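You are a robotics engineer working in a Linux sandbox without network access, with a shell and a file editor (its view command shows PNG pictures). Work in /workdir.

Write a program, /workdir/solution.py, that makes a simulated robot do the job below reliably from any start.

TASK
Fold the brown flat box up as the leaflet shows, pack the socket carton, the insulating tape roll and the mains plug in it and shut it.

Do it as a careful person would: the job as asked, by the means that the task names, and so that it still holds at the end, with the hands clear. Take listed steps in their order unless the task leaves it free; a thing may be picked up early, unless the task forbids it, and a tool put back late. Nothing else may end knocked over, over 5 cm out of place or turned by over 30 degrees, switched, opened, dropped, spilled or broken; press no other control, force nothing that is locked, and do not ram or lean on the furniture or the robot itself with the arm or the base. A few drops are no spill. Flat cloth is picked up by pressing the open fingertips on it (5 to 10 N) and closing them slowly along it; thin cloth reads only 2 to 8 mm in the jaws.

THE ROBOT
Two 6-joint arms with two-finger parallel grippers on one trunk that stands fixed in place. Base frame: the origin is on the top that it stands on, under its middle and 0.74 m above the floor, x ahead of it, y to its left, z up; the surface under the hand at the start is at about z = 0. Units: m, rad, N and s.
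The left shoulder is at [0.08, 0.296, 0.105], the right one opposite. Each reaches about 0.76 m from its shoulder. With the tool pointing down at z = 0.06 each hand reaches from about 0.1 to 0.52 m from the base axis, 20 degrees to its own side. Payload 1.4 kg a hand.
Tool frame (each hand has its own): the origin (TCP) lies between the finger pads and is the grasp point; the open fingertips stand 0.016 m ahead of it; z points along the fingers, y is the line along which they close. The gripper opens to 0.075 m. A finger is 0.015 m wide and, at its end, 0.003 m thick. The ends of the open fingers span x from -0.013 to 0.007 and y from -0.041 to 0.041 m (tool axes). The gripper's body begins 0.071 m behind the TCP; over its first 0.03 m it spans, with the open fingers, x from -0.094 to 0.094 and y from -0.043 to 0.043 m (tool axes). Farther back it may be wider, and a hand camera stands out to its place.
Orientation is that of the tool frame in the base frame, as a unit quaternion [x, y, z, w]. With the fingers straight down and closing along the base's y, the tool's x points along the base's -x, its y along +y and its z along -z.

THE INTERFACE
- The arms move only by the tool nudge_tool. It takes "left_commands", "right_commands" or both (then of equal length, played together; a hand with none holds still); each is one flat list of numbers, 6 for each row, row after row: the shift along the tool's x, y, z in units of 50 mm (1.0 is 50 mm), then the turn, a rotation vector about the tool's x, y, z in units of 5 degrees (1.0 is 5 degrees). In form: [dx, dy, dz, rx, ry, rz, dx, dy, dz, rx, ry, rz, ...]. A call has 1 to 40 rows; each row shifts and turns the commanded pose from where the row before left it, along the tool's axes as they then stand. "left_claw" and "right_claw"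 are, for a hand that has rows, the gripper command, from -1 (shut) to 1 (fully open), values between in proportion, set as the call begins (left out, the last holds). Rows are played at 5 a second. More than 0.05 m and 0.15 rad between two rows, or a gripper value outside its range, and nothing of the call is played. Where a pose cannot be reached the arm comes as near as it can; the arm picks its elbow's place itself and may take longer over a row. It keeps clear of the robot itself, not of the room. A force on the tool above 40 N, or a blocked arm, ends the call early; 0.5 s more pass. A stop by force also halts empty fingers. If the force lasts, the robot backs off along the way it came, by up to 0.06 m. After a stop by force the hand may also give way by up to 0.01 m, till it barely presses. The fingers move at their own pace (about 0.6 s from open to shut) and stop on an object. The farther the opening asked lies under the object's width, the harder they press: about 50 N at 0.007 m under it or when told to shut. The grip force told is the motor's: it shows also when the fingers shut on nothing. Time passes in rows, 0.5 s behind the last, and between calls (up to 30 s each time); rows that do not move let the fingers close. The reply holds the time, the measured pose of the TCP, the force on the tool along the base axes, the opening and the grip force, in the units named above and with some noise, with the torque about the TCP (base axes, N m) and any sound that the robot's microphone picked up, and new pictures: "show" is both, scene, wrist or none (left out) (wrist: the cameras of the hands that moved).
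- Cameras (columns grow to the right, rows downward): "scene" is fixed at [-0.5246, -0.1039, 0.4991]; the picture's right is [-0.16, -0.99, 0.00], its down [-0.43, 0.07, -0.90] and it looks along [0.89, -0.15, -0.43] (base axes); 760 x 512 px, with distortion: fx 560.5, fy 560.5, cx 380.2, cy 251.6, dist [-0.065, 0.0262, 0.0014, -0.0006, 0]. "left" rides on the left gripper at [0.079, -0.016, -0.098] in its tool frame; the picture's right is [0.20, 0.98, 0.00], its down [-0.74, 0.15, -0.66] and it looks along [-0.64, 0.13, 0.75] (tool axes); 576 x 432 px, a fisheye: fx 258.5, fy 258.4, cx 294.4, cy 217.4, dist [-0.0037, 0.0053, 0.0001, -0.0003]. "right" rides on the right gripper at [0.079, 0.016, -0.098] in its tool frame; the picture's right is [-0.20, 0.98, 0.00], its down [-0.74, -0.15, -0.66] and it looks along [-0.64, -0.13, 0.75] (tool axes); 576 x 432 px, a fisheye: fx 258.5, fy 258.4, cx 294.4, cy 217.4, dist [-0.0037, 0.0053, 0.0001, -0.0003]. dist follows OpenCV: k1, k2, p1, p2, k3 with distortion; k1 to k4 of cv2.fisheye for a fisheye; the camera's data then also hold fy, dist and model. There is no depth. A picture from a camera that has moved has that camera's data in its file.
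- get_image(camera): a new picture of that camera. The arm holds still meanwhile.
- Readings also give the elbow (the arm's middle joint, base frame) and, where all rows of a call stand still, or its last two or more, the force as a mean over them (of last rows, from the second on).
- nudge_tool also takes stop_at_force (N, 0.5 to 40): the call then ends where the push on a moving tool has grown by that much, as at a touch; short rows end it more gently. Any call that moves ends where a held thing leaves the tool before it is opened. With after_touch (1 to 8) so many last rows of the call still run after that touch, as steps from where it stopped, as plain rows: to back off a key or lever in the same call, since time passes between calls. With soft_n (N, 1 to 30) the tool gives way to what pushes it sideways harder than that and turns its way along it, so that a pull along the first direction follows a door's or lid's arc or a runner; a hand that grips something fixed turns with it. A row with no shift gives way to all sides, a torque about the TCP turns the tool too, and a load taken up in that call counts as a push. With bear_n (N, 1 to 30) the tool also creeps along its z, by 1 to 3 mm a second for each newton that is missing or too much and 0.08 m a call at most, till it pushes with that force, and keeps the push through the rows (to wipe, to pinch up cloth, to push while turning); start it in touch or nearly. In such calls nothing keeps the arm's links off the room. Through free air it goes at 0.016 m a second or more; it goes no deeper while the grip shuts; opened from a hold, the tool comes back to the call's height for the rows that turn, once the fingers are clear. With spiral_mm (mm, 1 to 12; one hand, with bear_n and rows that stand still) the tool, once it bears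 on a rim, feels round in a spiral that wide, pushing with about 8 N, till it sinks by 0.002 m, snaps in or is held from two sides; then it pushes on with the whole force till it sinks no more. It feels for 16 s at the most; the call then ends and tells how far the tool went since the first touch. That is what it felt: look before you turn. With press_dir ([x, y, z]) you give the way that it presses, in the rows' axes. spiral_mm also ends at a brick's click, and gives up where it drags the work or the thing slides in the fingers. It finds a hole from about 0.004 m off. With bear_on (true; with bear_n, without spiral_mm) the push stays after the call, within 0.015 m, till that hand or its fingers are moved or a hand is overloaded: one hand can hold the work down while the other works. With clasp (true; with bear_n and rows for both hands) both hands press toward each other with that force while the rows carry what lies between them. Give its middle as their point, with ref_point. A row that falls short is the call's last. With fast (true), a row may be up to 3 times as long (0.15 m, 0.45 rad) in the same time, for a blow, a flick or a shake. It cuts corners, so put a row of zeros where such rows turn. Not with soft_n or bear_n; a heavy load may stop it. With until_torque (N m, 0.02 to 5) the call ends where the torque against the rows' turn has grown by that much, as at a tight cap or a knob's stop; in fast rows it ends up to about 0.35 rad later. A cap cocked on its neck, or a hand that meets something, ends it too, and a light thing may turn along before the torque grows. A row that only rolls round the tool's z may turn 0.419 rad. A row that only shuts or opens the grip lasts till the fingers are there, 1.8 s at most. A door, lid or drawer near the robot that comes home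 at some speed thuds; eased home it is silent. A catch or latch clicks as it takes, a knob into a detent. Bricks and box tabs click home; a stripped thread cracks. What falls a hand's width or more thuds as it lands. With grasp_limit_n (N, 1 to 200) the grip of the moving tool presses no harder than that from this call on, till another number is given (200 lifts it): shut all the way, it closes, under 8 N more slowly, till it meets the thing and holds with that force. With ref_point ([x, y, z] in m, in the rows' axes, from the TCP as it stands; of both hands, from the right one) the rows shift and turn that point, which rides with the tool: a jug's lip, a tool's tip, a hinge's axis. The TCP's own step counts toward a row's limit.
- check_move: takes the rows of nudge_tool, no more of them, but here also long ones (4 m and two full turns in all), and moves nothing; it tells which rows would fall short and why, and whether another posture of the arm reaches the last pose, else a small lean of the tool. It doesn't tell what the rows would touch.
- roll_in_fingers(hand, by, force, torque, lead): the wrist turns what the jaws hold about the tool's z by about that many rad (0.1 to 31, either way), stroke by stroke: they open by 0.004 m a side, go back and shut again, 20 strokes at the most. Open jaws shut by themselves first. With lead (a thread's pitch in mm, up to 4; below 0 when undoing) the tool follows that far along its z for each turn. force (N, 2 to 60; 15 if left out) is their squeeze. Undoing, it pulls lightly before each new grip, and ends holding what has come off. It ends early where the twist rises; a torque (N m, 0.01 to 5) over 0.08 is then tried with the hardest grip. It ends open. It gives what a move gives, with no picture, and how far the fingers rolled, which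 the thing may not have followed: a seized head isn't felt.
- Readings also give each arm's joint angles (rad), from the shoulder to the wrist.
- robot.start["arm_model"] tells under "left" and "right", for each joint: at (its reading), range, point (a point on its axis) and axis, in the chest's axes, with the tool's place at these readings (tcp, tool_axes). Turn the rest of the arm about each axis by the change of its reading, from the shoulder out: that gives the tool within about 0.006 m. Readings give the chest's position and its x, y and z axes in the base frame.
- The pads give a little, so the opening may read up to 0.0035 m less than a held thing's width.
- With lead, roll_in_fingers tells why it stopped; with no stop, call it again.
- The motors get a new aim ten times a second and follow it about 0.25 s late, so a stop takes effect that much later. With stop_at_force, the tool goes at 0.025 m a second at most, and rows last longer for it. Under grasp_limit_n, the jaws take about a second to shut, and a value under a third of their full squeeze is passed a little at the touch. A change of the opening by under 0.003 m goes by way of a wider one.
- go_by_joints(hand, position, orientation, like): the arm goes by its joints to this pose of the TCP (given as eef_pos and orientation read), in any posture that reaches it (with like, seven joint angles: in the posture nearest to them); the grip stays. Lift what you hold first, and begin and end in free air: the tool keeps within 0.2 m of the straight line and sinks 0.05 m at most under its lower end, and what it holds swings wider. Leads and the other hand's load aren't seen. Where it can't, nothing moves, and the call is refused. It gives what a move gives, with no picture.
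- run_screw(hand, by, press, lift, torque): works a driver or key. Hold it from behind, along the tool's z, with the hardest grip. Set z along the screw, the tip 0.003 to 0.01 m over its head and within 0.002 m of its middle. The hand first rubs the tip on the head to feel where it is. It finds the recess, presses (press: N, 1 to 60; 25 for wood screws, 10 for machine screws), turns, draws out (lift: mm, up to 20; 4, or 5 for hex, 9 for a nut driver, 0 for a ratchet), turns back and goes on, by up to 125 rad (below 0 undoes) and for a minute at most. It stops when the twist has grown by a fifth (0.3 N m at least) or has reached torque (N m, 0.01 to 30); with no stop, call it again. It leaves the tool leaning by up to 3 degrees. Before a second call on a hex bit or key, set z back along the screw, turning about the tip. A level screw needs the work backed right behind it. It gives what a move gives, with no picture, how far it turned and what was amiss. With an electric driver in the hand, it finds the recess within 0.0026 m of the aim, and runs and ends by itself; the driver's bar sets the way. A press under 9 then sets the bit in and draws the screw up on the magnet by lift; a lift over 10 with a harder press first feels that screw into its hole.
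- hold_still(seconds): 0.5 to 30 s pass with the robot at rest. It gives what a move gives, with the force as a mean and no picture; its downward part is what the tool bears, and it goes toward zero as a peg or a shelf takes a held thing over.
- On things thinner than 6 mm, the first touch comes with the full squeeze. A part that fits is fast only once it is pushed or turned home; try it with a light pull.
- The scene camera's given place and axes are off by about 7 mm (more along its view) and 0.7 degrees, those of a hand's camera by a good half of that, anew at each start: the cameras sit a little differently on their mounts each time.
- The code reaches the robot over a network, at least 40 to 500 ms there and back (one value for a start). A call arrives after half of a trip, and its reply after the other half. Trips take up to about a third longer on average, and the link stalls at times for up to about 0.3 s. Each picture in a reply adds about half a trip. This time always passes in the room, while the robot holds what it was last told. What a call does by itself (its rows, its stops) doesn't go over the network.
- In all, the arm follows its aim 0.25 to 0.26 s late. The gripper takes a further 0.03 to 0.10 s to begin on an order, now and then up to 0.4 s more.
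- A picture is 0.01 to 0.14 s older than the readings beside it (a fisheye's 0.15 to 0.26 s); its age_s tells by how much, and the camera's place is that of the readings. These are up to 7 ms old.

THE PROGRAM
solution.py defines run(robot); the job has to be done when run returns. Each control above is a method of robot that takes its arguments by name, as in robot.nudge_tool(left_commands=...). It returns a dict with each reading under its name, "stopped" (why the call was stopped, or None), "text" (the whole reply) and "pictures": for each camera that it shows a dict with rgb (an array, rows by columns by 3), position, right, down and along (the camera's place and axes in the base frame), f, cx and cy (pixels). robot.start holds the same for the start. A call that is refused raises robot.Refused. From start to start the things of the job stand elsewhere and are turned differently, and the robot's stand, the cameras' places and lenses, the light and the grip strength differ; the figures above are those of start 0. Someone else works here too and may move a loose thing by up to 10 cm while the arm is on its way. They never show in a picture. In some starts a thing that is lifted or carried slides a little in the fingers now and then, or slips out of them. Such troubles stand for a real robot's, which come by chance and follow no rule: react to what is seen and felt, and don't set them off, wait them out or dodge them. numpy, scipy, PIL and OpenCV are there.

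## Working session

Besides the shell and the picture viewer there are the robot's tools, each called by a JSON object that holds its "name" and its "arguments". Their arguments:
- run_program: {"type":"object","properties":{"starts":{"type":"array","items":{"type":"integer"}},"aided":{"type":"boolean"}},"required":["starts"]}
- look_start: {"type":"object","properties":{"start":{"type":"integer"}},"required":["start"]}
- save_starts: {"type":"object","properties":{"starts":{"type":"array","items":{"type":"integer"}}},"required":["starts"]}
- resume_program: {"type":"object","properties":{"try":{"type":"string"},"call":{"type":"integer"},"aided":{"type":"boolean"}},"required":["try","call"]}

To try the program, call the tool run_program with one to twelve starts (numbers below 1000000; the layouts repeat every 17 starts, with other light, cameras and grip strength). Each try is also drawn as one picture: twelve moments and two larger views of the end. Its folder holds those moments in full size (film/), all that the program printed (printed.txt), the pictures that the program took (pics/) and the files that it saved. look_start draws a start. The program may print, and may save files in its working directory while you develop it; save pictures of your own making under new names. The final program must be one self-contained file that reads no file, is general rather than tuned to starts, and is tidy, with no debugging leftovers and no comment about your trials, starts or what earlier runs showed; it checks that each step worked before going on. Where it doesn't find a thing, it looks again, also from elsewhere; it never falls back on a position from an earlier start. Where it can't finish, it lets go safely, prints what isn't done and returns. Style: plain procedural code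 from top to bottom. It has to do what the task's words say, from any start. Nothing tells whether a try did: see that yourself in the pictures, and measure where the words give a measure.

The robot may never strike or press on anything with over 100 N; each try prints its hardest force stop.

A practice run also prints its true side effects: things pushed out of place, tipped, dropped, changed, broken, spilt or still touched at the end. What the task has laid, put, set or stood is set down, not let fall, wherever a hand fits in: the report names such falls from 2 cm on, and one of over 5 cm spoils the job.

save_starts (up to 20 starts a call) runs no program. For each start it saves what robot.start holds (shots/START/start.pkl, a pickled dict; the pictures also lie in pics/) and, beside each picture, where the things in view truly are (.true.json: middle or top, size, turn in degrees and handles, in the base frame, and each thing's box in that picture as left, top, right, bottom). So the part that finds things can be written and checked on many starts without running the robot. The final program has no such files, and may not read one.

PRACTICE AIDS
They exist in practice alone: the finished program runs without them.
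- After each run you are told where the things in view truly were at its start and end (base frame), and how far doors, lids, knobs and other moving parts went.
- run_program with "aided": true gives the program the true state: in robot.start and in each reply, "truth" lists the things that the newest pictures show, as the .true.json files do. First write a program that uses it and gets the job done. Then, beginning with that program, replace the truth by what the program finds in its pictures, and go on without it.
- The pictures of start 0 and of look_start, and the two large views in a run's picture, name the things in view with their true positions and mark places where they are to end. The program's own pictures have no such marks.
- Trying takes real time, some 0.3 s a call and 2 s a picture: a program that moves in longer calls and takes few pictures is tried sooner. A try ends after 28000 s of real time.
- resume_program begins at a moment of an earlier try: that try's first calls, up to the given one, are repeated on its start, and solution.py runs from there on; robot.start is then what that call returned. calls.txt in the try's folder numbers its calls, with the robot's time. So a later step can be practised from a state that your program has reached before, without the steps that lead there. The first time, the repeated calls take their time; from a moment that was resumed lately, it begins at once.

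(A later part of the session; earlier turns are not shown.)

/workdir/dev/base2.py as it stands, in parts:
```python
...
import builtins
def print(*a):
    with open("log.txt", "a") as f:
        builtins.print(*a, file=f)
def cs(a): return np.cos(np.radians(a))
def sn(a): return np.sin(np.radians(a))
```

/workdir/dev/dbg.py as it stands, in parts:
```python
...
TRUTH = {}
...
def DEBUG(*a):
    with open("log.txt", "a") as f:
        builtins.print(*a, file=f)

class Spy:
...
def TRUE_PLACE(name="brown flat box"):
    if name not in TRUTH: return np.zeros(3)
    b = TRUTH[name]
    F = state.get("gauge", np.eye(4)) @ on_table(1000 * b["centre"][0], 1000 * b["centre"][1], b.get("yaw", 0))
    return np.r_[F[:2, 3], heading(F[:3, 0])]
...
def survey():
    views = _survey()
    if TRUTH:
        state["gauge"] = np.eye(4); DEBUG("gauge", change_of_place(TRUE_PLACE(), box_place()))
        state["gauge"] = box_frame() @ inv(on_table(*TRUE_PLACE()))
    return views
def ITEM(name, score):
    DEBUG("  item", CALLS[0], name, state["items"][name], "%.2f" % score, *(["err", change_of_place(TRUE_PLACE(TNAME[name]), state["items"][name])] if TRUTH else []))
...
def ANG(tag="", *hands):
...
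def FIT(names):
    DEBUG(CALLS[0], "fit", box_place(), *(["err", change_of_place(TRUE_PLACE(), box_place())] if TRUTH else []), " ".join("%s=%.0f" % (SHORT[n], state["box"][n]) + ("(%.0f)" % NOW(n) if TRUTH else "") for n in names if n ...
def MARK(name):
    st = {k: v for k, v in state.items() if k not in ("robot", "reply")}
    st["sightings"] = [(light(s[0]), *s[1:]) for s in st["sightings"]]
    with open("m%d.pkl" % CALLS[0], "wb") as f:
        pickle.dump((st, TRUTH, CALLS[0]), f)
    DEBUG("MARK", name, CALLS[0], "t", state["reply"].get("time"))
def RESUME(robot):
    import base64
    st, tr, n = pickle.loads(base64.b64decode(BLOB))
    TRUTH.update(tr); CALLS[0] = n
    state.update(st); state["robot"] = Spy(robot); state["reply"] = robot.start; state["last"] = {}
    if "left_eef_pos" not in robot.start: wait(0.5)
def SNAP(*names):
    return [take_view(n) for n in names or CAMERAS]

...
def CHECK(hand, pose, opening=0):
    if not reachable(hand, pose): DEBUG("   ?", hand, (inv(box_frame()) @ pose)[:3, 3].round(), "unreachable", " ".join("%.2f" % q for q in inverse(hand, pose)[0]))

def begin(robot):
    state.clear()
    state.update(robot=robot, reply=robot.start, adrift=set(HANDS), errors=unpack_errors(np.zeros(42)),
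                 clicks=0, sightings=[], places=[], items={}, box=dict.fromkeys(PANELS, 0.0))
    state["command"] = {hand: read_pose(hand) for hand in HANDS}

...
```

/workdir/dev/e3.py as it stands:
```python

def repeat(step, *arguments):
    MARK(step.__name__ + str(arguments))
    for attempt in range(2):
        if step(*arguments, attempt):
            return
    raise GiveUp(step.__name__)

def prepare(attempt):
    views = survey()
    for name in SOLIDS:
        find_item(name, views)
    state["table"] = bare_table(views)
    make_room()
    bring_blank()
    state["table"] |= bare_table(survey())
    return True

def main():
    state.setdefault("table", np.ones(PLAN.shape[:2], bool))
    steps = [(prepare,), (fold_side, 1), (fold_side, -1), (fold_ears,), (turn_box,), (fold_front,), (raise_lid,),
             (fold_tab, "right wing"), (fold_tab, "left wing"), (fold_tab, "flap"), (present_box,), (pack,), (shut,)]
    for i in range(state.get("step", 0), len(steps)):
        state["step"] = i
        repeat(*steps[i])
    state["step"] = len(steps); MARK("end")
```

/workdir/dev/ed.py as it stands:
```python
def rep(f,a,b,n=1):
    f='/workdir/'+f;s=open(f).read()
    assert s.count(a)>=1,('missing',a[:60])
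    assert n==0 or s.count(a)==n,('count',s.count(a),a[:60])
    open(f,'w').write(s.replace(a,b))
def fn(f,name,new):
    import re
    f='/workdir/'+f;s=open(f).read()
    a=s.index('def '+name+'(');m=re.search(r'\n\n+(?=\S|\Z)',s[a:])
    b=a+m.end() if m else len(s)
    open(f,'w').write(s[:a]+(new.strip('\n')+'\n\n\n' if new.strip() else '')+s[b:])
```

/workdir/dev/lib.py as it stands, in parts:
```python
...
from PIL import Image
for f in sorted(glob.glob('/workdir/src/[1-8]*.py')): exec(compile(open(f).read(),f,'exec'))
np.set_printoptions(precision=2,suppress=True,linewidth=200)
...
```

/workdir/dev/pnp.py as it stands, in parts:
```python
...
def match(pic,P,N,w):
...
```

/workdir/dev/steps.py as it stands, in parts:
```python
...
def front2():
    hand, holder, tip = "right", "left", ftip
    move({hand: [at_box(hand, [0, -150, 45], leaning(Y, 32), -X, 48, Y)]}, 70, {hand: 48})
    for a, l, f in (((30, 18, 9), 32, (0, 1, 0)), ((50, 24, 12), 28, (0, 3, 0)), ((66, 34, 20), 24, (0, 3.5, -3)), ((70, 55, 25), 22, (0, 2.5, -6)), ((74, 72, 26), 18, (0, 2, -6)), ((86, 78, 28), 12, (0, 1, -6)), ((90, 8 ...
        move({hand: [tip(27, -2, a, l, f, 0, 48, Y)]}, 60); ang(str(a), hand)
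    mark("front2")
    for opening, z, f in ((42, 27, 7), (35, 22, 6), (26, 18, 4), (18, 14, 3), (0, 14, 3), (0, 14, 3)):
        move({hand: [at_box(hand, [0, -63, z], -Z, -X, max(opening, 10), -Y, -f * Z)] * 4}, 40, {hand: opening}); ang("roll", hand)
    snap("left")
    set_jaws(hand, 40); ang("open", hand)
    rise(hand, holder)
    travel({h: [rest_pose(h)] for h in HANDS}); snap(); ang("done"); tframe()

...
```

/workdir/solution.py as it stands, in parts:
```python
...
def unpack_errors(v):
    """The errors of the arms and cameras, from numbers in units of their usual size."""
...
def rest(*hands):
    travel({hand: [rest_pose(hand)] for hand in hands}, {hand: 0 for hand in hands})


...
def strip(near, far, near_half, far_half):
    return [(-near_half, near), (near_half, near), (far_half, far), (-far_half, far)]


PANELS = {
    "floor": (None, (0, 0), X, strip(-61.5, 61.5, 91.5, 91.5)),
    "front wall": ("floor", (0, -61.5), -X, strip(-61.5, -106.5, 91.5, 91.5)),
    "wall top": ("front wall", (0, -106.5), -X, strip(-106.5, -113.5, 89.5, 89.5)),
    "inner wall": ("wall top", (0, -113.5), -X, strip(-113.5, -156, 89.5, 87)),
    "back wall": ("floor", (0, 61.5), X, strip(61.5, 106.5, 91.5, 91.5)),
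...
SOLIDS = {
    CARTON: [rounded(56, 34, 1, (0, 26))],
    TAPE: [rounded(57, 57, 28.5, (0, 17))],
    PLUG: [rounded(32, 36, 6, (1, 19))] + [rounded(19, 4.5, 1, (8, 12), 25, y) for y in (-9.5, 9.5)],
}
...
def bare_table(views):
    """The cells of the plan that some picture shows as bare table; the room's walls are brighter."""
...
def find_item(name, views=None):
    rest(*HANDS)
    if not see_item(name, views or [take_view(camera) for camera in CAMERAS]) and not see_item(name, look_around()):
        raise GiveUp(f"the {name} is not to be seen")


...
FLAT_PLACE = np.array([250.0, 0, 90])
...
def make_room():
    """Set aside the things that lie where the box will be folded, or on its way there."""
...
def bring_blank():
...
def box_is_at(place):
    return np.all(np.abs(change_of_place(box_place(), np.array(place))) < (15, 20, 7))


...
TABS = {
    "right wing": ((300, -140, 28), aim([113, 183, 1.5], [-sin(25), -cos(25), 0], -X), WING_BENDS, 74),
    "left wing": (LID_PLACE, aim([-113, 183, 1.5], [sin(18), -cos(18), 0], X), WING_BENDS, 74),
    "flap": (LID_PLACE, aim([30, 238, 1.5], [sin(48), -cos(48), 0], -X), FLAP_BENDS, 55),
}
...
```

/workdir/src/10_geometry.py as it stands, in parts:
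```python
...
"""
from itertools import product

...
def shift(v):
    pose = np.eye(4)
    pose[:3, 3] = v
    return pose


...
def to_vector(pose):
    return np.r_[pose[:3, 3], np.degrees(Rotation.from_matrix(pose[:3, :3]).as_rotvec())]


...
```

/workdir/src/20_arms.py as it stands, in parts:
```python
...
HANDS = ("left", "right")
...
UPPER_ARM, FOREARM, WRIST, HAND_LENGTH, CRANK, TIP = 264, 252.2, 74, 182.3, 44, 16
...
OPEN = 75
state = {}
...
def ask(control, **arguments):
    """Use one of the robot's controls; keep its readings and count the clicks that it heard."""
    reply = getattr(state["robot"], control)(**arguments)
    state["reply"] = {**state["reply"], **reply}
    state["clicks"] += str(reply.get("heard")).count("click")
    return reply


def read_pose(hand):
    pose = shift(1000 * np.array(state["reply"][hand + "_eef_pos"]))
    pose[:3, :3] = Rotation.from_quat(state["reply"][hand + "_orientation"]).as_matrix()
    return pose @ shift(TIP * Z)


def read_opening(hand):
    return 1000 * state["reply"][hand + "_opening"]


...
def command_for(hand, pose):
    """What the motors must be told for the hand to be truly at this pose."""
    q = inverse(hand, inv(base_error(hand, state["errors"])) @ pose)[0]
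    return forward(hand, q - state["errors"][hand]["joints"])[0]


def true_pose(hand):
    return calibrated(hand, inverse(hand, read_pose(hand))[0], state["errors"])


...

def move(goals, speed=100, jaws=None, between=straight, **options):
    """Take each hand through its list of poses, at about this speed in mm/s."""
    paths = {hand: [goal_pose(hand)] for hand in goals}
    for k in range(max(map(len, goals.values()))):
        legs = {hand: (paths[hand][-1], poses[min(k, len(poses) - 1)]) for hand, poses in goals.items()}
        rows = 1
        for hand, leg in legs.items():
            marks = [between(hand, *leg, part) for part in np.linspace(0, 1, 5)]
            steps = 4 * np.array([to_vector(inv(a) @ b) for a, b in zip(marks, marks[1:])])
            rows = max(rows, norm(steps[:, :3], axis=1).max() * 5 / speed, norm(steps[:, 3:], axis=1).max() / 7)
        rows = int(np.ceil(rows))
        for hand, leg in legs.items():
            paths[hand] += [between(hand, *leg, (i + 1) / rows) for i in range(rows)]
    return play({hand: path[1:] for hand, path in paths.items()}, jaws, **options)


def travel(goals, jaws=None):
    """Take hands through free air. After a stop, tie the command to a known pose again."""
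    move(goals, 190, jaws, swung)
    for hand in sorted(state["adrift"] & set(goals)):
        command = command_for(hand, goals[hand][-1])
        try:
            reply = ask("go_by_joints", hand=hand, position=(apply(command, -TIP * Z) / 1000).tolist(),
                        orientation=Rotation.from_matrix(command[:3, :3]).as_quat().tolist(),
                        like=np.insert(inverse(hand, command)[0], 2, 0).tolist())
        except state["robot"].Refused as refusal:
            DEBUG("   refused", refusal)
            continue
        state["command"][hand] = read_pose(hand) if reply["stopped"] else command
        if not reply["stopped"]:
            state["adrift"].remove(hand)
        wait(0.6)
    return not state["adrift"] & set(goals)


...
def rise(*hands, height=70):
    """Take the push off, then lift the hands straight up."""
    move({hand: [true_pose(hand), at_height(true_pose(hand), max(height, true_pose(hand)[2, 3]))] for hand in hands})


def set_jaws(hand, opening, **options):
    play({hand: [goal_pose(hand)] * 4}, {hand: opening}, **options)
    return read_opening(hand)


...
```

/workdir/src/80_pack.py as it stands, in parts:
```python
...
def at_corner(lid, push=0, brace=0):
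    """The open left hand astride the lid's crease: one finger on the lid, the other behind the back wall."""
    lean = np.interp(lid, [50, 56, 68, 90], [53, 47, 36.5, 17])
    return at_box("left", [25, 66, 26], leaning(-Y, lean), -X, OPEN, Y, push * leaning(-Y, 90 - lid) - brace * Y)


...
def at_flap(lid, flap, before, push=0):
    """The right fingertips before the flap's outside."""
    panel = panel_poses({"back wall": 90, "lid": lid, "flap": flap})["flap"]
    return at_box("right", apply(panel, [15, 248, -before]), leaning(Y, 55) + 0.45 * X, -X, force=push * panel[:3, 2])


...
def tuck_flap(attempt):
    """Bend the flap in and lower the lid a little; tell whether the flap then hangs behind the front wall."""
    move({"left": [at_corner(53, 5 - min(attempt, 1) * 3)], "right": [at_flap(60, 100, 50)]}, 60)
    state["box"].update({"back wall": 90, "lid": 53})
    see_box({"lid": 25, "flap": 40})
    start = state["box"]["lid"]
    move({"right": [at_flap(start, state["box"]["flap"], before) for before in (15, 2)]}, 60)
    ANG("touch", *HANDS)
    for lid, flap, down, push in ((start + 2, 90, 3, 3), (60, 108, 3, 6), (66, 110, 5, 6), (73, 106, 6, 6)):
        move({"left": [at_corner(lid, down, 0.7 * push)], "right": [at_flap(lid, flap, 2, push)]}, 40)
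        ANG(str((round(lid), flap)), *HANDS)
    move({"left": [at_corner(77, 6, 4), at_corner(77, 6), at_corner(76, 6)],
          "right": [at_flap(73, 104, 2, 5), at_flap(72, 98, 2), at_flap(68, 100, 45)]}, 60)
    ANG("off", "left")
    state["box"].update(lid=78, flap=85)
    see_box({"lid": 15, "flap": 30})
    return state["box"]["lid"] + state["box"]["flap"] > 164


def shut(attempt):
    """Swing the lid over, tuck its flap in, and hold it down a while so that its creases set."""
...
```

View /workdir/runs/061_start0/film.png

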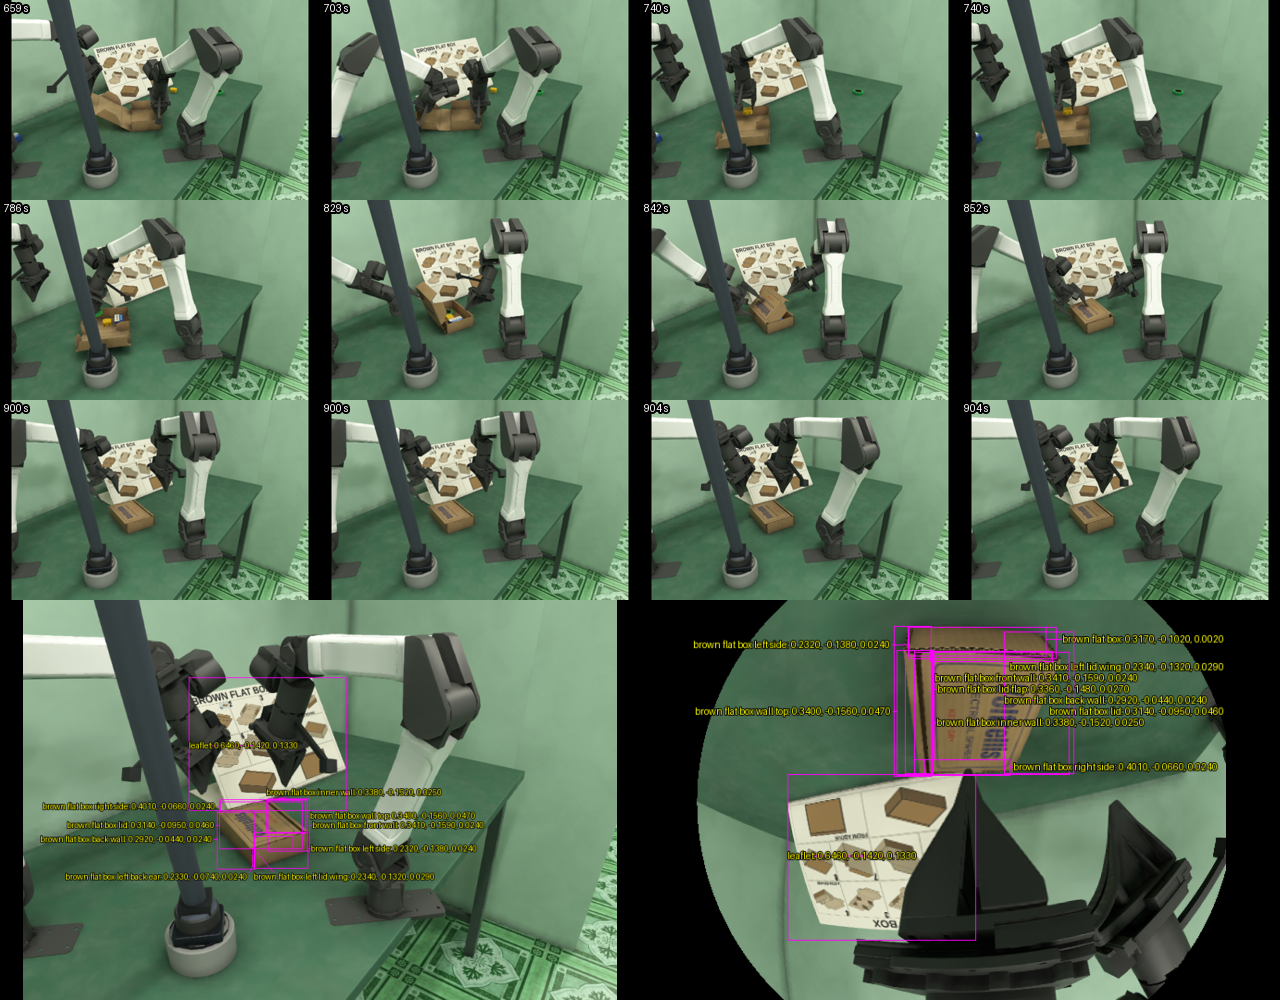

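```bash
cd /workdir/dev && python3 - <<'E'
from ed import *
rep('src/80_pack.py','((start + 2, 90, 3, 3), (60, 108, 3, 6), (66, 110, 5, 6), (73, 106, 6, 6))','((start + 2, 90, 3, 3), (60, 102, 3, 6), (66, 105, 5, 6), (73, 104, 6, 6))')
rep('src/80_pack.py','[at_corner(77, 6, 4), at_corner(77, 6), at_corner(76, 6)]','[at_corner(75, 6, 4), at_corner(75, 6), at_corner(73, 5)]')
rep('src/80_pack.py','[at_flap(73, 104, 2, 5), at_flap(72, 98, 2)','[at_flap(73, 102, 2, 5), at_flap(72, 98, 2)')
fn('src/20_arms.py','play','''
def play(paths, jaws=None):
    """Send true poses, one for each row; tell whether all of them were played."""
    for first in range(0, max(map(len, paths.values())), 40):
        order, commands = {}, dict(state["command"])
        for hand, path in paths.items():
            rows = []
            for pose in path[first:first + 40]:
                command = command_for(hand, pose)
                step = shift(TIP * Z) @ inv(commands[hand]) @ command @ shift(-TIP * Z)
                rows += (to_vector(step) / [50, 50, 50, 5, 5, 5]).tolist()
                commands[hand] = command
            order[hand + "_commands"] = rows
            if jaws and hand in jaws and first == 0:
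                order[hand + "_claw"] = float(2 * jaws[hand] / OPEN - 1)
        reply = ask("nudge_tool", **order)
        state["command"] = commands
        halted = [hand for hand in HANDS if reply["stopped"] or any(hand + " hand out of" in key for key in reply)]
        for hand in halted:
            state["command"][hand] = read_pose(hand)
            state["adrift"].add(hand)
        if halted:
            return False
    return True
''')
rep('src/20_arms.py','between=straight, **options)','between=straight)')
rep('src/20_arms.py','in paths.items()}, jaws, **options)','in paths.items()}, jaws)')
rep('src/20_arms.py','def set_jaws(hand, opening, **options)','def set_jaws(hand, opening)')
rep('src/20_arms.py','{hand: opening}, **options)','{hand: opening})')
s=open('dbg.py').read()
s=s[:s.index('def begin(robot)')]
s+='''
def print(*a):
    DEBUG("PRINT", *a); builtins.print(*a)
_begin, _run, _do_step = begin, run, do_step
def begin(robot):
    RESUME(robot) if "BLOB" in globals() else _begin(Spy(robot))
def do_step(step, arguments):
    index = [s[1:] for s in STEPS].index((step, *arguments))
    if index < state.get("step", 0) or index > globals().get("LAST", 99): return True
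    state["step"] = index
    def logged(*a):
        MARK(step.__name__ + str(a))
        return step(*a)
    return _do_step(logged, arguments)
def run(robot):
    try:
        _run(robot)
        MARK("end")
    except Exception:
        DEBUG(traceback.format_exc()[-700:])
'''
open('dbg.py','w').write(s)
E
cd /workdir; cat > src/85_job.py <<'E'


# ---------------------------------------------------------------- the job

def prepare(attempt):
    """Calibrate on the flat box, clear the space between the arms and slide the box there."""
    views = survey()
    for name in SOLIDS:
        find_item(name, views)
    state["table"] = bare_table(views)
    make_room()
    bring_blank()
    state["table"] |= bare_table(survey())
    return box_is_at(FLAT_PLACE)


STEPS = [
    ("laying the flat box between the arms", prepare),
    ("folding the right side", fold_side, 1),
    ("folding the left side", fold_side, -1),
    ("folding the ears", fold_ears),
    ("turning the box", turn_box),
    ("locking the front wall", fold_front),
    ("raising the back wall", raise_lid),
    *((f"folding the {name}", fold_tab, name) for name in TABS),
    ("turning the box for packing", present_box),
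    ("packing the three things", pack),
    ("shutting the box", shut),
]


def begin(robot):
    state.update(robot=robot, reply=robot.start, adrift=set(HANDS), errors=unpack_errors(np.zeros(42)),
                 clicks=0, sightings=[], places=[], items={}, box=dict.fromkeys(PANELS, 0.0))
    state["command"] = {hand: read_pose(hand) for hand in HANDS}


def let_go():
    """Take all push off, open the fingers and bring each hand back to rest."""
    for hand in HANDS:
        with suppress(state["robot"].Refused):
            move({hand: [true_pose(hand)]})
            set_jaws(hand, min(read_opening(hand) + 18, OPEN))
            rise(hand, height=130)
    for hand in HANDS:
        with suppress(state["robot"].Refused):
            rest(hand)


def do_step(step, arguments):
    """Try a step until its own check passes."""
    for attempt in range(5):
        try:
            if step(*arguments, attempt):
                return True
        except (GiveUp, state["robot"].Refused) as trouble:
            print("Trouble:", trouble)
            let_go()
    return False


def run(robot):
    begin(robot)
    for index, (_, step, *arguments) in enumerate(STEPS):
        if not do_step(step, arguments):
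            let_go()
            print("Not done:", "; ".join(text for text, *_ in STEPS[index:]))
            return
    rest(*HANDS)
    print("The box is folded, packed and shut.")
E
sed -i 's/^from itertools import product/from contextlib import suppress\nfrom itertools import product/' src/10_geometry.py
echo "" > dev/e3.py
cat > fin <<'E'
#!/usr/bin/env python3
# build the clean solution.py
import glob,re
s=''.join(open(f).read().strip('\n')+'\n\n\n' for f in sorted(glob.glob('/workdir/src/[1-8]*.py')))
s=''.join(l for l in s.splitlines(True) if not re.match(r'\s*(DEBUG|CHECK|ANG|FIT|ITEM|MARK|SNAP)\(',l))
s=s.replace(' as refusal:',':')
s=re.sub(r'\n{4,}','\n\n\n',s).rstrip('\n')+'\n'
assert not re.search(r'\b(DEBUG|CHECK|ANG|FIT|ITEM|MARK|SNAP|TRUE_PLACE|TRUTH)\b',s)
compile(s,'solution.py','exec');open('/workdir/solution.py','w').write(s);print(len(s.splitlines()),'lines')
E
chmod +x fin; ./fin; python3 -m pyflakes solution.py; ./mk dev/e3.py
```

```text
1469 lines
python3.13: No module named pyflakes
```

{"name": "run_program", "arguments": {"starts": [4,5,6,7], "aided": true}}

```text
start 4: the program ran to its end; ended at 1434 s after 755 calls; force stops 0; side effects: none; picture: runs/062_start4/film.png
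truly, at the start (base frame, m): brown flat box middle [0.195, -0.051, 0.002], turned 129.0 degrees; socket carton middle [0.341, -0.213, 0.013], turned 111.0 degrees; brown flat box inside top [0.194, -0.052, 0.003], turned 129.0 degrees; insulating tape roll middle [0.355, 0.204, 0.009], turned 146.0 degrees; mains plug middle [0.14, 0.195, 0.01], turned -164.0 degrees; brown flat box left side middle [0.266, -0.14, 0.002], turned to 0.0 degrees (shut 90.0, open 0.0); brown flat box left front ear middle [0.334, -0.086, 0.002], turned to -0.0 degrees (shut 90.0, open 0.0); brown flat box left back ear middle [0.201, -0.192, 0.002], turned to 0.0 degrees (shut 90.0, open 0.0); brown flat box left lid wing middle [0.13, -0.235, 0.002], turned to 0.0 degrees (shut 90.0, open 0.0); brown flat box inner wall middle [0.301, 0.034, 0.002], turned to 0.0 degrees (shut 90.0, open 0.0); brown flat box right front ear middle [0.191, 0.092, 0.002], turned to -0.0 degrees (shut 90.0, open 0.0); brown flat box wall top middle [0.281, 0.018, 0.002], turned to -0.0 degrees (shut 90.0, open 0.0); brown flat box front wall middle [0.261, 0.002, 0.002], turned to -0.0 degrees (shut 90.0, open 0.0); brown flat box back wall middle [0.129, -0.103, 0.002], turned to -0.0 degrees (shut 90.0, open 0.0); brown flat box lid middle [0.067, -0.153, 0.002], turned to -0.0 degrees (shut 90.0, open 0.0); brown flat box right side middle [0.124, 0.038, 0.002], turned to 0.0 degrees (shut 90.0, open 0.0)
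truly, at the end (base frame, m): brown flat box middle [0.306, -0.104, 0.002], turned 19.0 degrees; brown flat box inside top [0.305, -0.103, 0.003], turned 19.0 degrees; brown flat box wall top middle [0.324, -0.16, 0.047], turned to 83.6 degrees (shut 90.0, open 0.0); brown flat box front wall middle [0.325, -0.163, 0.024], turned to 89.4 degrees (shut 90.0, open 0.0); brown flat box inner wall middle [0.323, -0.156, 0.025], turned to 95.4 degrees (shut 90.0, open 0.0); brown flat box lid flap middle [0.322, -0.152, 0.026], turned to 85.7 degrees (shut 90.0, open 0.0); brown flat box lid middle [0.303, -0.098, 0.045], turned to 93.9 degrees (shut 90.0, open 0.0); brown flat box left side middle [0.219, -0.134, 0.024], turned to 89.7 degrees (shut 90.0, open 0.0); brown flat box left lid wing middle [0.221, -0.128, 0.029], turned to 87.6 degrees (shut 90.0, open 0.0); brown flat box right lid wing middle [0.387, -0.072, 0.029], turned to 87.6 degrees (shut 90.0, open 0.0); brown flat box right side middle [0.393, -0.075, 0.024], turned to 89.7 degrees (shut 90.0, open 0.0); brown flat box back wall middle [0.286, -0.045, 0.024], turned to 87.2 degrees (shut 90.0, open 0.0)
truly, parts that move: brown flat box left side turns from 90 (shut) to 0 (open) degrees: 0 at the start, 0 to 136.9 on the way, 89.7 at the end; brown flat box left front ear turns from 90 (shut) to 0 (open) degrees: -0 at the start, -5.1 to 145 on the way, 89.6 at the end; brown flat box left back ear turns from 90 (shut) to 0 (open) degrees: 0 at the start, -5.1 to 154.8 on the way, 89.4 at the end; brown flat box left lid wing turns from 90 (shut) to 0 (open) degrees: 0 at the start, -0.4 to 154.7 on the way, 87.6 at the end; brown flat box inner wall turns from 90 (shut) to 0 (open) degrees: 0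 at the start, -0.5 to 108.8 on the way, 95.4 at the end; brown flat box right front ear turns from 90 (shut) to 0 (open) degrees: -0 at the start, -6.9 to 140.4 on the way, 89.6 at the end; brown flat box wall top turns from 90 (shut) to 0 (open) degrees: -0 at the start, -0 to 98 on the way, 83.6 at the end; brown flat box front wall turns from 90 (shut) to 0 (open) degrees: -0 at the start, -0.1 to 92 on the way, 89.4 at the end
Trouble: the things could not be set aside
The box is folded, packed and shut.

start 5: the program ran to its end; ended at 552 s after 237 calls; force stops 0; side effects: none; picture: runs/062_start5/film.png
truly, at the start (base frame, m): brown flat box middle [0.339, -0.148, 0.002], turned 90.0 degrees; socket carton middle [0.392, -0.334, 0.013], turned -153.0 degrees; brown flat box inside top [0.337, -0.148, 0.003], turned 90.0 degrees; insulating tape roll middle [0.279, 0.065, 0.009], turned 115.0 degrees; mains plug middle [0.196, 0.065, 0.01], turned -56.0 degrees; brown flat box left front ear middle [0.424, -0.263, 0.002], turned to -0.0 degrees (shut 90.0, open 0.0); brown flat box left side middle [0.338, -0.262, 0.002], turned to 0.0 degrees (shut 90.0, open 0.0); brown flat box left back ear middle [0.254, -0.261, 0.002], turned to 0.0 degrees (shut 90.0, open 0.0); brown flat box front wall middle [0.423, -0.149, 0.002], turned to -0.0 degrees (shut 90.0, open 0.0); brown flat box wall top middle [0.449, -0.149, 0.002], turned to -0.0 degrees (shut 90.0, open 0.0); brown flat box inner wall middle [0.474, -0.149, 0.002], turned to -0.0 degrees (shut 90.0, open 0.0); brown flat box back wall middle [0.254, -0.147, 0.002], turned to -0.0 degrees (shut 90.0, open 0.0); brown flat box left lid wing middle [0.172, -0.25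, 0.002], turned to 0.0 degrees (shut 90.0, open 0.0); brown flat box right front ear middle [0.426, -0.035, 0.002], turned to -0.0 degrees (shut 90.0, open 0.0); brown flat box lid middle [0.175, -0.146, 0.002], turned to -0.0 degrees (shut 90.0, open 0.0); brown flat box right side middle [0.34, -0.034, 0.002], turned to 0.0 degrees (shut 90.0, open 0.0)
truly, at the end (base frame, m): brown flat box middle [0.253, -0.006, 0.002], turned 89.0 degrees; socket carton middle [0.392, -0.334, 0.013], turned -153.0 degrees; brown flat box inside top [0.251, -0.006, 0.003], turned 89.0 degrees; insulating tape roll middle [0.21, -0.342, 0.009], turned 20.0 degrees; mains plug middle [0.231, 0.331, 0.01], turned -41.0 degrees; brown flat box right front ear middle [0.34, 0.088, 0.024], turned to -0.7 degrees (shut 90.0, open 0.0); brown flat box right side middle [0.254, 0.088, 0.024], turned to 82.1 degrees (shut 90.0, open 0.0); brown flat box left side middle [0.252, -0.101, 0.024], turned to 81.7 degrees (shut 90.0, open 0.0); brown flat box left front ear middle [0.338, -0.102, 0.024], turned to -0.9 degrees (shut 90.0, open 0.0); brown flat box left back ear middle [0.168, -0.1, 0.024], turned to -0.9 degrees (shut 90.0, open 0.0); brown flat box right back ear middle [0.17, 0.09, 0.024], turned to -0.7 degrees (shut 90.0, open 0.0); brown flat box left lid wing middle [0.086, -0.108, 0.002], turned to 0.0 degrees (shut 90.0, open 0.0); brown flat box front wall middle [0.337, -0.007, 0.002], turned to 0.1 degrees (shut 90.0, open 0.0); brown flat box right lid wing middle [0.088, 0.099, 0.002], turned to 0.1 degrees (shut 90.0, open 0.0); brown flat box wall top middle [0.363, -0.007, 0.002], turned to -0.0 degrees (shut 90.0, open 0.0); brown flat box inner wall middle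 [0.388, -0.008, 0.002], turned to -0.0 degrees (shut 90.0, open 0.0)
truly, parts that move: brown flat box left front ear turns from 90 (shut) to 0 (open) degrees: -0 at the start, -5.8 to -0 on the way, -0.9 at the end; brown flat box left side turns from 90 (shut) to 0 (open) degrees: 0 at the start, 0 to 137.2 on the way, 81.7 at the end; brown flat box left back ear turns from 90 (shut) to 0 (open) degrees: 0 at the start, -5.7 to 0.2 on the way, -0.9 at the end; brown flat box front wall turns from 90 (shut) to 0 (open) degrees: -0 at the start, -0 to 0.1 on the way, 0.1 at the end; brown flat box wall top turns from 90 (shut) to 0 (open) degrees: -0 at the start, -0 to -0 on the way, -0 at the end; brown flat box inner wall turns from 90 (shut) to 0 (open) degrees: -0 at the start, -0 to -0 on the way, -0 at the end; brown flat box back wall turns from 90 (shut) to 0 (open) degrees: -0 at the start, -0 to 0.2 on the way, 0 at the end; brown flat box left lid wing turns from 90 (shut) to 0 (open) degrees: 0 at the start, 0 to 0 on the way, 0 at the end
Not done: folding the left side; folding the ears; turning the box; locking the front wall; raising the back wall; folding the right wing; folding the left wing; folding the flap; turning the box for packing; packing the three things; shutting the box

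start 6: the program ran to its end; ended at 1670 s after 802 calls; force stops 0; side effects: none; picture: runs/062_start6/film.png
truly, at the start (base frame, m): brown flat box middle [0.25, -0.032, 0.002], turned 114.0 degrees; socket carton middle [0.262, -0.412, 0.013], turned -134.0 degrees; brown flat box inside top [0.248, -0.033, 0.003], turned 114.0 degrees; insulating tape roll middle [0.304, 0.182, 0.009], turned -113.0 degrees; mains plug middle [0.171, 0.202, 0.01], turned 178.0 degrees; brown flat box left side middle [0.295, -0.137, 0.002], turned to 0.0 degrees (shut 90.0, open 0.0); brown flat box left front ear middle [0.375, -0.102, 0.002], turned to -0.0 degrees (shut 90.0, open 0.0); brown flat box right front ear middle [0.283, 0.107, 0.002], turned to -0.0 degrees (shut 90.0, open 0.0); brown flat box left back ear middle [0.219, -0.17, 0.002], turned to 0.0 degrees (shut 90.0, open 0.0); brown flat box inner wall middle [0.374, 0.022, 0.002], turned to 0.0 degrees (shut 90.0, open 0.0); brown flat box left lid wing middle [0.139, -0.194, 0.002], turned to 0.0 degrees (shut 90.0, open 0.0); brown flat box wall top middle [0.351, 0.012, 0.002], turned to -0.0 degrees (shut 90.0, open 0.0); brown flat box right side middle [0.204, 0.072, 0.002], turned to 0.0 degrees (shut 90.0, open 0.0); brown flat box front wall middle [0.327, 0.001, 0.002], turned to -0.0 degrees (shut 90.0, open 0.0); brown flat box back wall middle [0.172, -0.066, 0.002], turned to -0.0 degrees (shut 90.0, open 0.0); brown flat box lid middle [0.1, -0.098, 0.002], turned to -0.0 degrees (shut 90.0, open 0.0)
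truly, at the end (base frame, m): brown flat box middle [0.307, -0.119, 0.002], turned 19.0 degrees; brown flat box inside top [0.307, -0.118, 0.003], turned 19.0 degrees; brown flat box wall top middle [0.327, -0.175, 0.047], turned to 82.8 degrees (shut 90.0, open 0.0); brown flat box front wall middle [0.328, -0.178, 0.024], turned to 89.4 degrees (shut 90.0, open 0.0); brown flat box inner wall middle [0.326, -0.171, 0.025], turned to 96.2 degrees (shut 90.0, open 0.0); brown flat box lid flap middle [0.324, -0.167, 0.028], turned to 86.5 degrees (shut 90.0, open 0.0); brown flat box left lid wing middle [0.223, -0.144, 0.03], turned to 87.7 degrees (shut 90.0, open 0.0); brown flat box left side middle [0.221, -0.15, 0.024], turned to 89.8 degrees (shut 90.0, open 0.0); brown flat box lid middle [0.305, -0.113, 0.046], turned to 93.0 degrees (shut 90.0, open 0.0); brown flat box right lid wing middle [0.389, -0.086, 0.03], turned to 87.7 degrees (shut 90.0, open 0.0); brown flat box right side middle [0.394, -0.089, 0.024], turned to 89.8 degrees (shut 90.0, open 0.0); brown flat box back wall middle [0.286, -0.06, 0.024], turned to 87.2 degrees (shut 90.0, open 0.0)
truly, parts that move: brown flat box left side turns from 90 (shut) to 0 (open) degrees: 0 at the start, 0 to 136.4 on the way, 89.8 at the end; brown flat box left front ear turns from 90 (shut) to 0 (open) degrees: -0 at the start, -4 to 146.5 on the way, 89.6 at the end; brown flat box right front ear turns from 90 (shut) to 0 (open) degrees: -0 at the start, -6.8 to 140.6 on the way, 89.6 at the end; brown flat box left back ear turns from 90 (shut) to 0 (open) degrees: 0 at the start, -4 to 157.7 on the way, 89.4 at the end; brown flat box inner wall turns from 90 (shut) to 0 (open) degrees: 0 at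 the start, -0.3 to 108.2 on the way, 96.2 at the end; brown flat box left lid wing turns from 90 (shut) to 0 (open) degrees: 0 at the start, -0.1 to 155.3 on the way, 87.7 at the end; brown flat box wall top turns from 90 (shut) to 0 (open) degrees: -0 at the start, -0 to 90.9 on the way, 82.8 at the end; brown flat box right side turns from 90 (shut) to 0 (open) degrees: 0 at the start, 0 to 137.7 on the way, 89.8 at the end
Trouble: the things could not be set aside
Trouble: the things could not be set aside
The box is folded, packed and shut.

start 7: the program ran to its end; ended at 686 s after 351 calls; force stops 0; side effects: none; picture: runs/062_start7/film.png
truly, at the start (base frame, m): brown flat box middle [0.168, -0.098, 0.002], turned 78.0 degrees; socket carton middle [0.299, -0.312, 0.013], turned 133.0 degrees; brown flat box inside top [0.166, -0.097, 0.003], turned 78.0 degrees; insulating tape roll middle [0.193, 0.096, 0.009], turned -62.0 degrees; mains plug middle [0.187, 0.22, 0.01], turned 124.0 degrees; brown flat box left front ear middle [0.23, -0.227, 0.002], turned to -0.0 degrees (shut 90.0, open 0.0); brown flat box inner wall middle [0.301, -0.125, 0.002], turned to 0.0 degrees (shut 90.0, open 0.0); brown flat box wall top middle [0.276, -0.12, 0.002], turned to 0.0 degrees (shut 90.0, open 0.0); brown flat box front wall middle [0.251, -0.115, 0.002], turned to 0.0 degrees (shut 90.0, open 0.0); brown flat box left side middle [0.145, -0.21, 0.002], turned to -0.0 degrees (shut 90.0, open 0.0); brown flat box right front ear middle [0.276, -0.003, 0.002], turned to 0.0 degrees (shut 90.0, open 0.0); brown flat box right side middle [0.191, 0.014, 0.002], turned to -0.0 degrees (shut 90.0, open 0.0); brown flat box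 left back ear middle [0.063, -0.193, 0.002], turned to 0.0 degrees (shut 90.0, open 0.0); brown flat box back wall middle [0.085, -0.081, 0.002], turned to -0.0 degrees (shut 90.0, open 0.0); brown flat box right back ear middle [0.109, 0.031, 0.002], turned to 0.0 degrees (shut 90.0, open 0.0); brown flat box left lid wing middle [-0.015, -0.166, 0.002], turned to 0.0 degrees (shut 90.0, open 0.0)
truly, at the end (base frame, m): brown flat box middle [0.275, -0.036, 0.002], turned 1.0 degrees; socket carton middle [0.212, -0.334, 0.013], turned -139.0 degrees; brown flat box inside top [0.275, -0.034, 0.003], turned 1.0 degrees; insulating tape roll middle [0.301, 0.335, 0.009], turned -43.0 degrees; mains plug middle [0.205, 0.339, 0.01], turned 141.0 degrees; brown flat box lid flap middle [0.27, 0.202, 0.002], turned to -0.0 degrees (shut 90.0, open 0.0); brown flat box wall top middle [0.277, -0.118, 0.042], turned to 84.2 degrees (shut 90.0, open 0.0); brown flat box inner wall middle [0.277, -0.096, 0.056], turned to 3.8 degrees (shut 90.0, open 0.0); brown flat box front wall middle [0.277, -0.109, 0.021], turned to 59.5 degrees (shut 90.0, open 0.0); brown flat box lid middle [0.271, 0.127, 0.002], turned to -0.1 degrees (shut 90.0, open 0.0); brown flat box right lid wing middle [0.375, 0.132, 0.002], turned to 0.2 degrees (shut 90.0, open 0.0); brown flat box right front ear middle [0.343, -0.089, 0.028], turned to 96.9 degrees (shut 90.0, open 0.0); brown flat box left front ear middle [0.21, -0.092, 0.028], turned to 96.9 degrees (shut 90.0, open 0.0); brown flat box left lid wing middle [0.168, 0.127, 0.002], turned to 0.1 degrees (shut 90.0, open 0.0); brown flat box back wall middle [0.273, 0.048, 0.002], turned to 0.1 degrees (shut 90.0, open 0.0); brown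 flat box right side middle [0.37, -0.034, 0.024], turned to 81.7 degrees (shut 90.0, open 0.0)
truly, parts that move: brown flat box left front ear turns from 90 (shut) to 0 (open) degrees: -0 at the start, -5.1 to 171.1 on the way, 96.9 at the end; brown flat box inner wall turns from 90 (shut) to 0 (open) degrees: 0 at the start, -1.3 to 16.2 on the way, 3.8 at the end; brown flat box wall top turns from 90 (shut) to 0 (open) degrees: 0 at the start, 0 to 142.6 on the way, 84.2 at the end; brown flat box front wall turns from 90 (shut) to 0 (open) degrees: 0 at the start, -0.1 to 109.2 on the way, 59.5 at the end; brown flat box left side turns from 90 (shut) to 0 (open) degrees: -0 at the start, -0 to 136.9 on the way, 82 at the end; brown flat box right front ear turns from 90 (shut) to 0 (open) degrees: 0 at the start, -4.2 to 171 on the way, 96.9 at the end; brown flat box right side turns from 90 (shut) to 0 (open) degrees: -0 at the start, -0 to 136.5 on the way, 81.7 at the end; brown flat box left back ear turns from 90 (shut) to 0 (open) degrees: 0 at the start, -5.1 to 154.2 on the way, 90.6 at the end
Not done: locking the front wall; raising the back wall; folding the right wing; folding the left wing; folding the flap; turning the box for packing; packing the three things; shutting the box
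```

```bash
cd /workdir && ./lg | grep -E "^==|MARK|PRINT|Error|line" | cut -c1-160
```

```text
== 062_start4
MARK prepare(0,) 0 t 0.0
PRINT Trouble: the things could not be set aside
MARK prepare(1,) 217 t 327.8
MARK fold_side(1, 0) 324 t 479.1
MARK fold_side(-1, 0) 339 t 539.9
MARK fold_ears(0,) 354 t 594.3
MARK turn_box(0,) 386 t 698.9
MARK fold_front(0,) 396 t 717.6
MARK raised 405 t 742.9
MARK creased 414 t 763.0
MARK fold_front(1,) 461 t 830.4
MARK raised 462 t 836.4
MARK creased 463 t 839.1
MARK fold_front(2,) 487 t 873.9
MARK raised 488 t 879.8
MARK creased 489 t 882.6
MARK fold_front(3,) 513 t 917.5
MARK raised 514 t 923.5
MARK creased 515 t 926.4
MARK raise_lid(0,) 546 t 971.0
MARK fold_tab('right wing', 0) 561 t 999.9
MARK fold_tab('left wing', 0) 575 t 1054.6
MARK fold_tab('flap', 0) 590 t 1111.9
MARK present_box(0,) 604 t 1165.3
MARK pack(0,) 613 t 1179.2
MARK pack(1,) 662 t 1262.7
MARK shut(0,) 683 t 1297.9
PRINT The box is folded, packed and shut.
MARK end 755 t 1434.0
== 062_start5
MARK prepare(0,) 0 t 0.0
MARK fold_side(1, 0) 145 t 218.9
MARK fold_side(-1, 0) 160 t 277.9
MARK fold_side(-1, 1) 175 t 332.3
MARK fold_side(-1, 2) 190 t 387.1
MARK fold_side(-1, 3) 202 t 436.0
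MARK fold_side(-1, 4) 217 t 491.4
PRINT Not done: folding the left side; folding the ears; turning the box; locking the front wall; raising the back wall; folding the right wing; folding the lef
MARK end 237 t 552.3
== 062_start6
MARK prepare(0,) 0 t 0.0
PRINT Trouble: the things could not be set aside
MARK prepare(1,) 162 t 280.9
PRINT Trouble: the things could not be set aside
MARK prepare(2,) 327 t 576.5
MARK fold_side(1, 0) 494 t 851.2
MARK fold_side(-1, 0) 509 t 919.2
MARK fold_ears(0,) 524 t 976.3
MARK turn_box(0,) 556 t 1085.8
MARK fold_front(0,) 566 t 1105.1
MARK raised 575 t 1132.3
MARK creased 584 t 1153.8
MARK fold_front(1,) 609 t 1191.8
MARK raised 610 t 1198.4
MARK creased 611 t 1201.4
MARK raise_lid(0,) 642 t 1249.5
MARK fold_tab('right wing', 0) 657 t 1281.1
MARK fold_tab('left wing', 0) 671 t 1337.7
MARK fold_tab('flap', 0) 685 t 1395.8
MARK present_box(0,) 700 t 1452.2
MARK pack(0,) 709 t 1467.3
MARK shut(0,) 756 t 1551.6
PRINT The box is folded, packed and shut.
MARK end 802 t 1669.7
== 062_start7
MARK prepare(0,) 0 t 0.0
MARK fold_side(1, 0) 144 t 209.9
MARK fold_side(-1, 0) 159 t 268.6
MARK fold_ears(0,) 174 t 323.5
MARK turn_box(0,) 206 t 428.9
MARK fold_front(0,) 217 t 447.9
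MARK raised 226 t 473.6
MARK creased 235 t 493.8
MARK fold_front(1,) 260 t 527.2
MARK raised 261 t 532.8
MARK creased 262 t 535.6
MARK fold_front(2,) 274 t 552.8
MARK raised 275 t 558.6
MARK creased 276 t 561.5
MARK fold_front(3,) 297 t 593.0
MARK raised 298 t 598.7
MARK creased 299 t 601.6
MARK fold_front(4,) 320 t 632.6
MARK raised 321 t 638.4
MARK creased 322 t 641.3
PRINT Not done: locking the front wall; raising the back wall; folding the right wing; folding the left wing; folding the flap; turning the box for packing; pac
MARK end 351 t 685.6
```

```bash
cd /workdir && cat > sec <<'E'
#!/bin/bash
# sec RUNDIR 'step regex' : log lines of that step
awk -v p="$2" '/^MARK [a-z_]*\(/{on=($0~p)} on' /workdir/runs/$1/log.txt | cut -c1-${3:-170}
E
chmod +x sec; ./sec 062_start4 prepare | head -70
```

```text
MARK prepare(0,) 0 t 0.0
blank [190. -60. 129.] 0.94 [195. -51. 129.]
blank [190. -60. 129.] 0.94 [195. -51. 129.]
survey 15 views llllllrrrrrrslr
calib [1.5 1.1 1.6 2.5 2.2 1.3 2.6 1.8 2.6 1.7 2.2 1.7 1.  2.2 1.5] [[194.4 -49.9 129.1]]
calib [1.5 1.1 1.6 2.5 2.2 1.3 2.6 1.8 2.5 1.7 2.3 1.7 1.  2.2 1.5] [[194.4 -49.9 129.1]]
gauge [-0.6  1.1  0.1]
  item 39 socket carton [ 341.5 -215.   117. ] 0.98 err [ 0.8 -3.4  5.9]
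  item 40 tape roll [354. 207.   8.] 0.60 err [   0.1    1.6 -138.1]
  item 41 mains plug [143.  197.5 201. ] 1.00 err [4.1 1.5 4.9]
  item 44 socket carton [ 340.5 -217.   111. ] 0.77 err [-0.2 -5.4 -0.1]
carry socket carton left [ 341.9 -220.7    8.9] [ 0.2 -0.6 -0.7] [223.1 335.4   8.9] 34
   ! 45 [('left hand out of reach, approached as far as the arm can', 'row 3 (row 3: the arm would meet the other arm; short by 0.009 m and 0.035 rad)')]
  held 0.0
  item 50 socket carton [ 340.5 -218.   111. ] 0.82 err [-0.2 -6.4 -0.1]
  item 56 socket carton [ 340.  -216.5  111. ] 0.77 err [-0.7 -4.9 -0.1]
carry socket carton left [ 341.4 -220.2    8.9] [ 0.2 -0.6 -0.7] [223.1 335.4   8.9] 34
   ! 57 [('left hand out of reach, approached as far as the arm can', 'row 3 (row 3: the arm would meet the other arm; short by 0.007 m and 0.0 rad)')]
  held 0.2
  item 62 socket carton [ 341.5 -215.   112. ] 0.77 err [ 0.8 -3.4  0.9]
  item 68 socket carton [ 339.5 -216.5  111. ] 0.76 err [-1.2 -4.9 -0.1]
carry socket carton left [ 340.9 -220.2    8.9] [ 0.2 -0.6 -0.7] [223.1 335.4   8.9] 34
   ! 69 [('left hand out of reach, approached as far as the arm can', 'row 3 (row 3: the arm would meet the other arm; short by 0.008 m and 0.0 rad)')]
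  held 0.1
  item 74 socket carton [ 342. -215.  112.] 0.82 err [ 1.3 -3.4  0.9]
  item 80 socket carton [ 339.5 -216.5  111. ] 0.76 err [-1.2 -4.9 -0.1]
carry socket carton left [ 340.9 -220.2    8.9] [ 0.2 -0.6 -0.7] [223.1 335.4   8.9] 34
   ! 81 [('left hand out of reach, approached as far as the arm can', 'row 3 (row 3: the arm would meet the other arm; short by 0.008 m and 0.0 rad)')]
  held 0.0
  item 86 socket carton [ 341.5 -215.5  111. ] 0.81 err [ 0.8 -3.9 -0.1]
  item 92 socket carton [ 340. -216.  111.] 0.77 err [-0.7 -4.4 -0.1]
carry socket carton left [ 341.4 -219.7    8.9] [ 0.2 -0.6 -0.7] [223.1 335.4   8.9] 34
   ! 93 [('left hand out of reach, approached as far as the arm can', 'row 3 (row 3: the arm would meet the other arm; short by 0.007 m and 0.0 rad)')]
  held 0.3
   ! 96 [('left hand out of reach, approached as far as the arm can', 'row 1 (row 1: the arm would meet the other arm; short by 0.013 m and 0.035 rad)')]
  item 98 socket carton [ 343.5 -214.   112. ] 0.87 err [ 2.8 -2.4  0.9]
  item 104 socket carton [ 340.  -216.5  112. ] 0.77 err [-0.7 -4.9  0.9]
carry socket carton left [ 341.5 -220.2    8.9] [ 0.3 -0.6 -0.7] [223.1 335.4   8.9] 34
   ! 105 [('left hand out of reach, approached as far as the arm can', 'row 3 (row 3: the arm would meet the other arm; short by 0.006 m and 0.0 rad)')]
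  held 0.1
   ! 108 [('left hand out of reach, approached as far as the arm can', 'row 1 (row 1: the arm would meet the other arm; short by 0.016 m and 0.035 rad)')]
  item 110 socket carton [ 344. -214.  112.] 0.88 err [ 3.3 -2.4  0.9]
  item 116 socket carton [ 340.  -216.5  111. ] 0.76 err [-0.7 -4.9 -0.1]
carry socket carton left [ 341.4 -220.2    8.9] [ 0.2 -0.6 -0.7] [223.1 335.4   8.9] 34
   ! 117 [('left hand out of reach, approached as far as the arm can', 'row 3 (row 3: the arm would meet the other arm; short by 0.008 m and 0.0 rad)')]
  held 0.1
  item 122 socket carton [ 341.5 -215.   111. ] 0.83 err [ 0.8 -3.4 -0.1]
  item 128 socket carton [ 340.  -216.5  111. ] 0.75 err [-0.7 -4.9 -0.1]
carry socket carton left [ 341.4 -220.2    8.9] [ 0.2 -0.6 -0.7] [223.1 335.4   8.9] 34
   ! 129 [('left hand out of reach, approached as far as the arm can', 'row 3 (row 3: the arm would meet the other arm; short by 0.008 m and 0.0 rad)')]
  held 0.0
   ! 132 [('left hand out of reach, approached as far as the arm can', 'row 1 (row 1: the arm would meet the other arm; short by 0.012 m and 0.035 rad)')]
  item 134 socket carton [ 344. -213.  111.] 0.87 err [ 3.3 -1.4 -0.1]
  item 140 socket carton [ 340. -216.  112.] 0.70 err [-0.7 -4.4  0.9]
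carry socket carton left [ 341.5 -219.7    8.9] [ 0.3 -0.6 -0.7] [223.1 335.4   8.9] 34
   ! 141 [('left hand out of reach, approached as far as the arm can', 'row 3 (row 3: the arm would meet the other arm; short by 0.007 m and 0.0 rad)')]
  held 0.0
   ! 144 [('left hand out of reach, approached as far as the arm can', 'row 1 (row 1: the arm would meet the other arm; short by 0.011 m and 0.035 rad)')]
  item 146 socket carton [ 342.5 -214.5  111. ] 0.90 err [ 1.8 -2.9 -0.1]
  item 152 socket carton [ 339.5 -216.   111. ] 0.74 err [-1.2 -4.4 -0.1]
carry socket carton left [ 340.9 -219.7    8.9] [ 0.2 -0.6 -0.7] [223.1 335.4   8.9] 34
   ! 153 [('left hand out of reach, approached as far as the arm can', 'row 3 (row 3: the arm would meet the other arm; short by 0.006 m and 0.0 rad)')]
  held 0.0
   ! 156 [('left hand out of reach, approached as far as the arm can', 'row 1 (row 1: the arm would meet the other arm; short by 0.015 m and 0.035 rad)')]
  item 158 socket carton [ 343. -214.  111.] 0.88 err [ 2.3 -2.4 -0.1]
  item 164 socket carton [ 340.  -216.5  112. ] 0.70 err [-0.7 -4.9  0.9]
carry socket carton left [ 341.5 -220.2    8.9] [ 0.3 -0.6 -0.7] [223.1 335.4   8.9] 34
   ! 165 [('left hand out of reach, approached as far as the arm can', 'row 3 (row 3: the arm would meet the other arm; short by 0.007 m and 0.0 rad)')]
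  held 0.2
   ! 168 [('left hand out of reach, approached as far as the arm can', 'row 1 (row 1: the arm would meet the other arm; short by 0.017 m and 0.035 rad)')]
```

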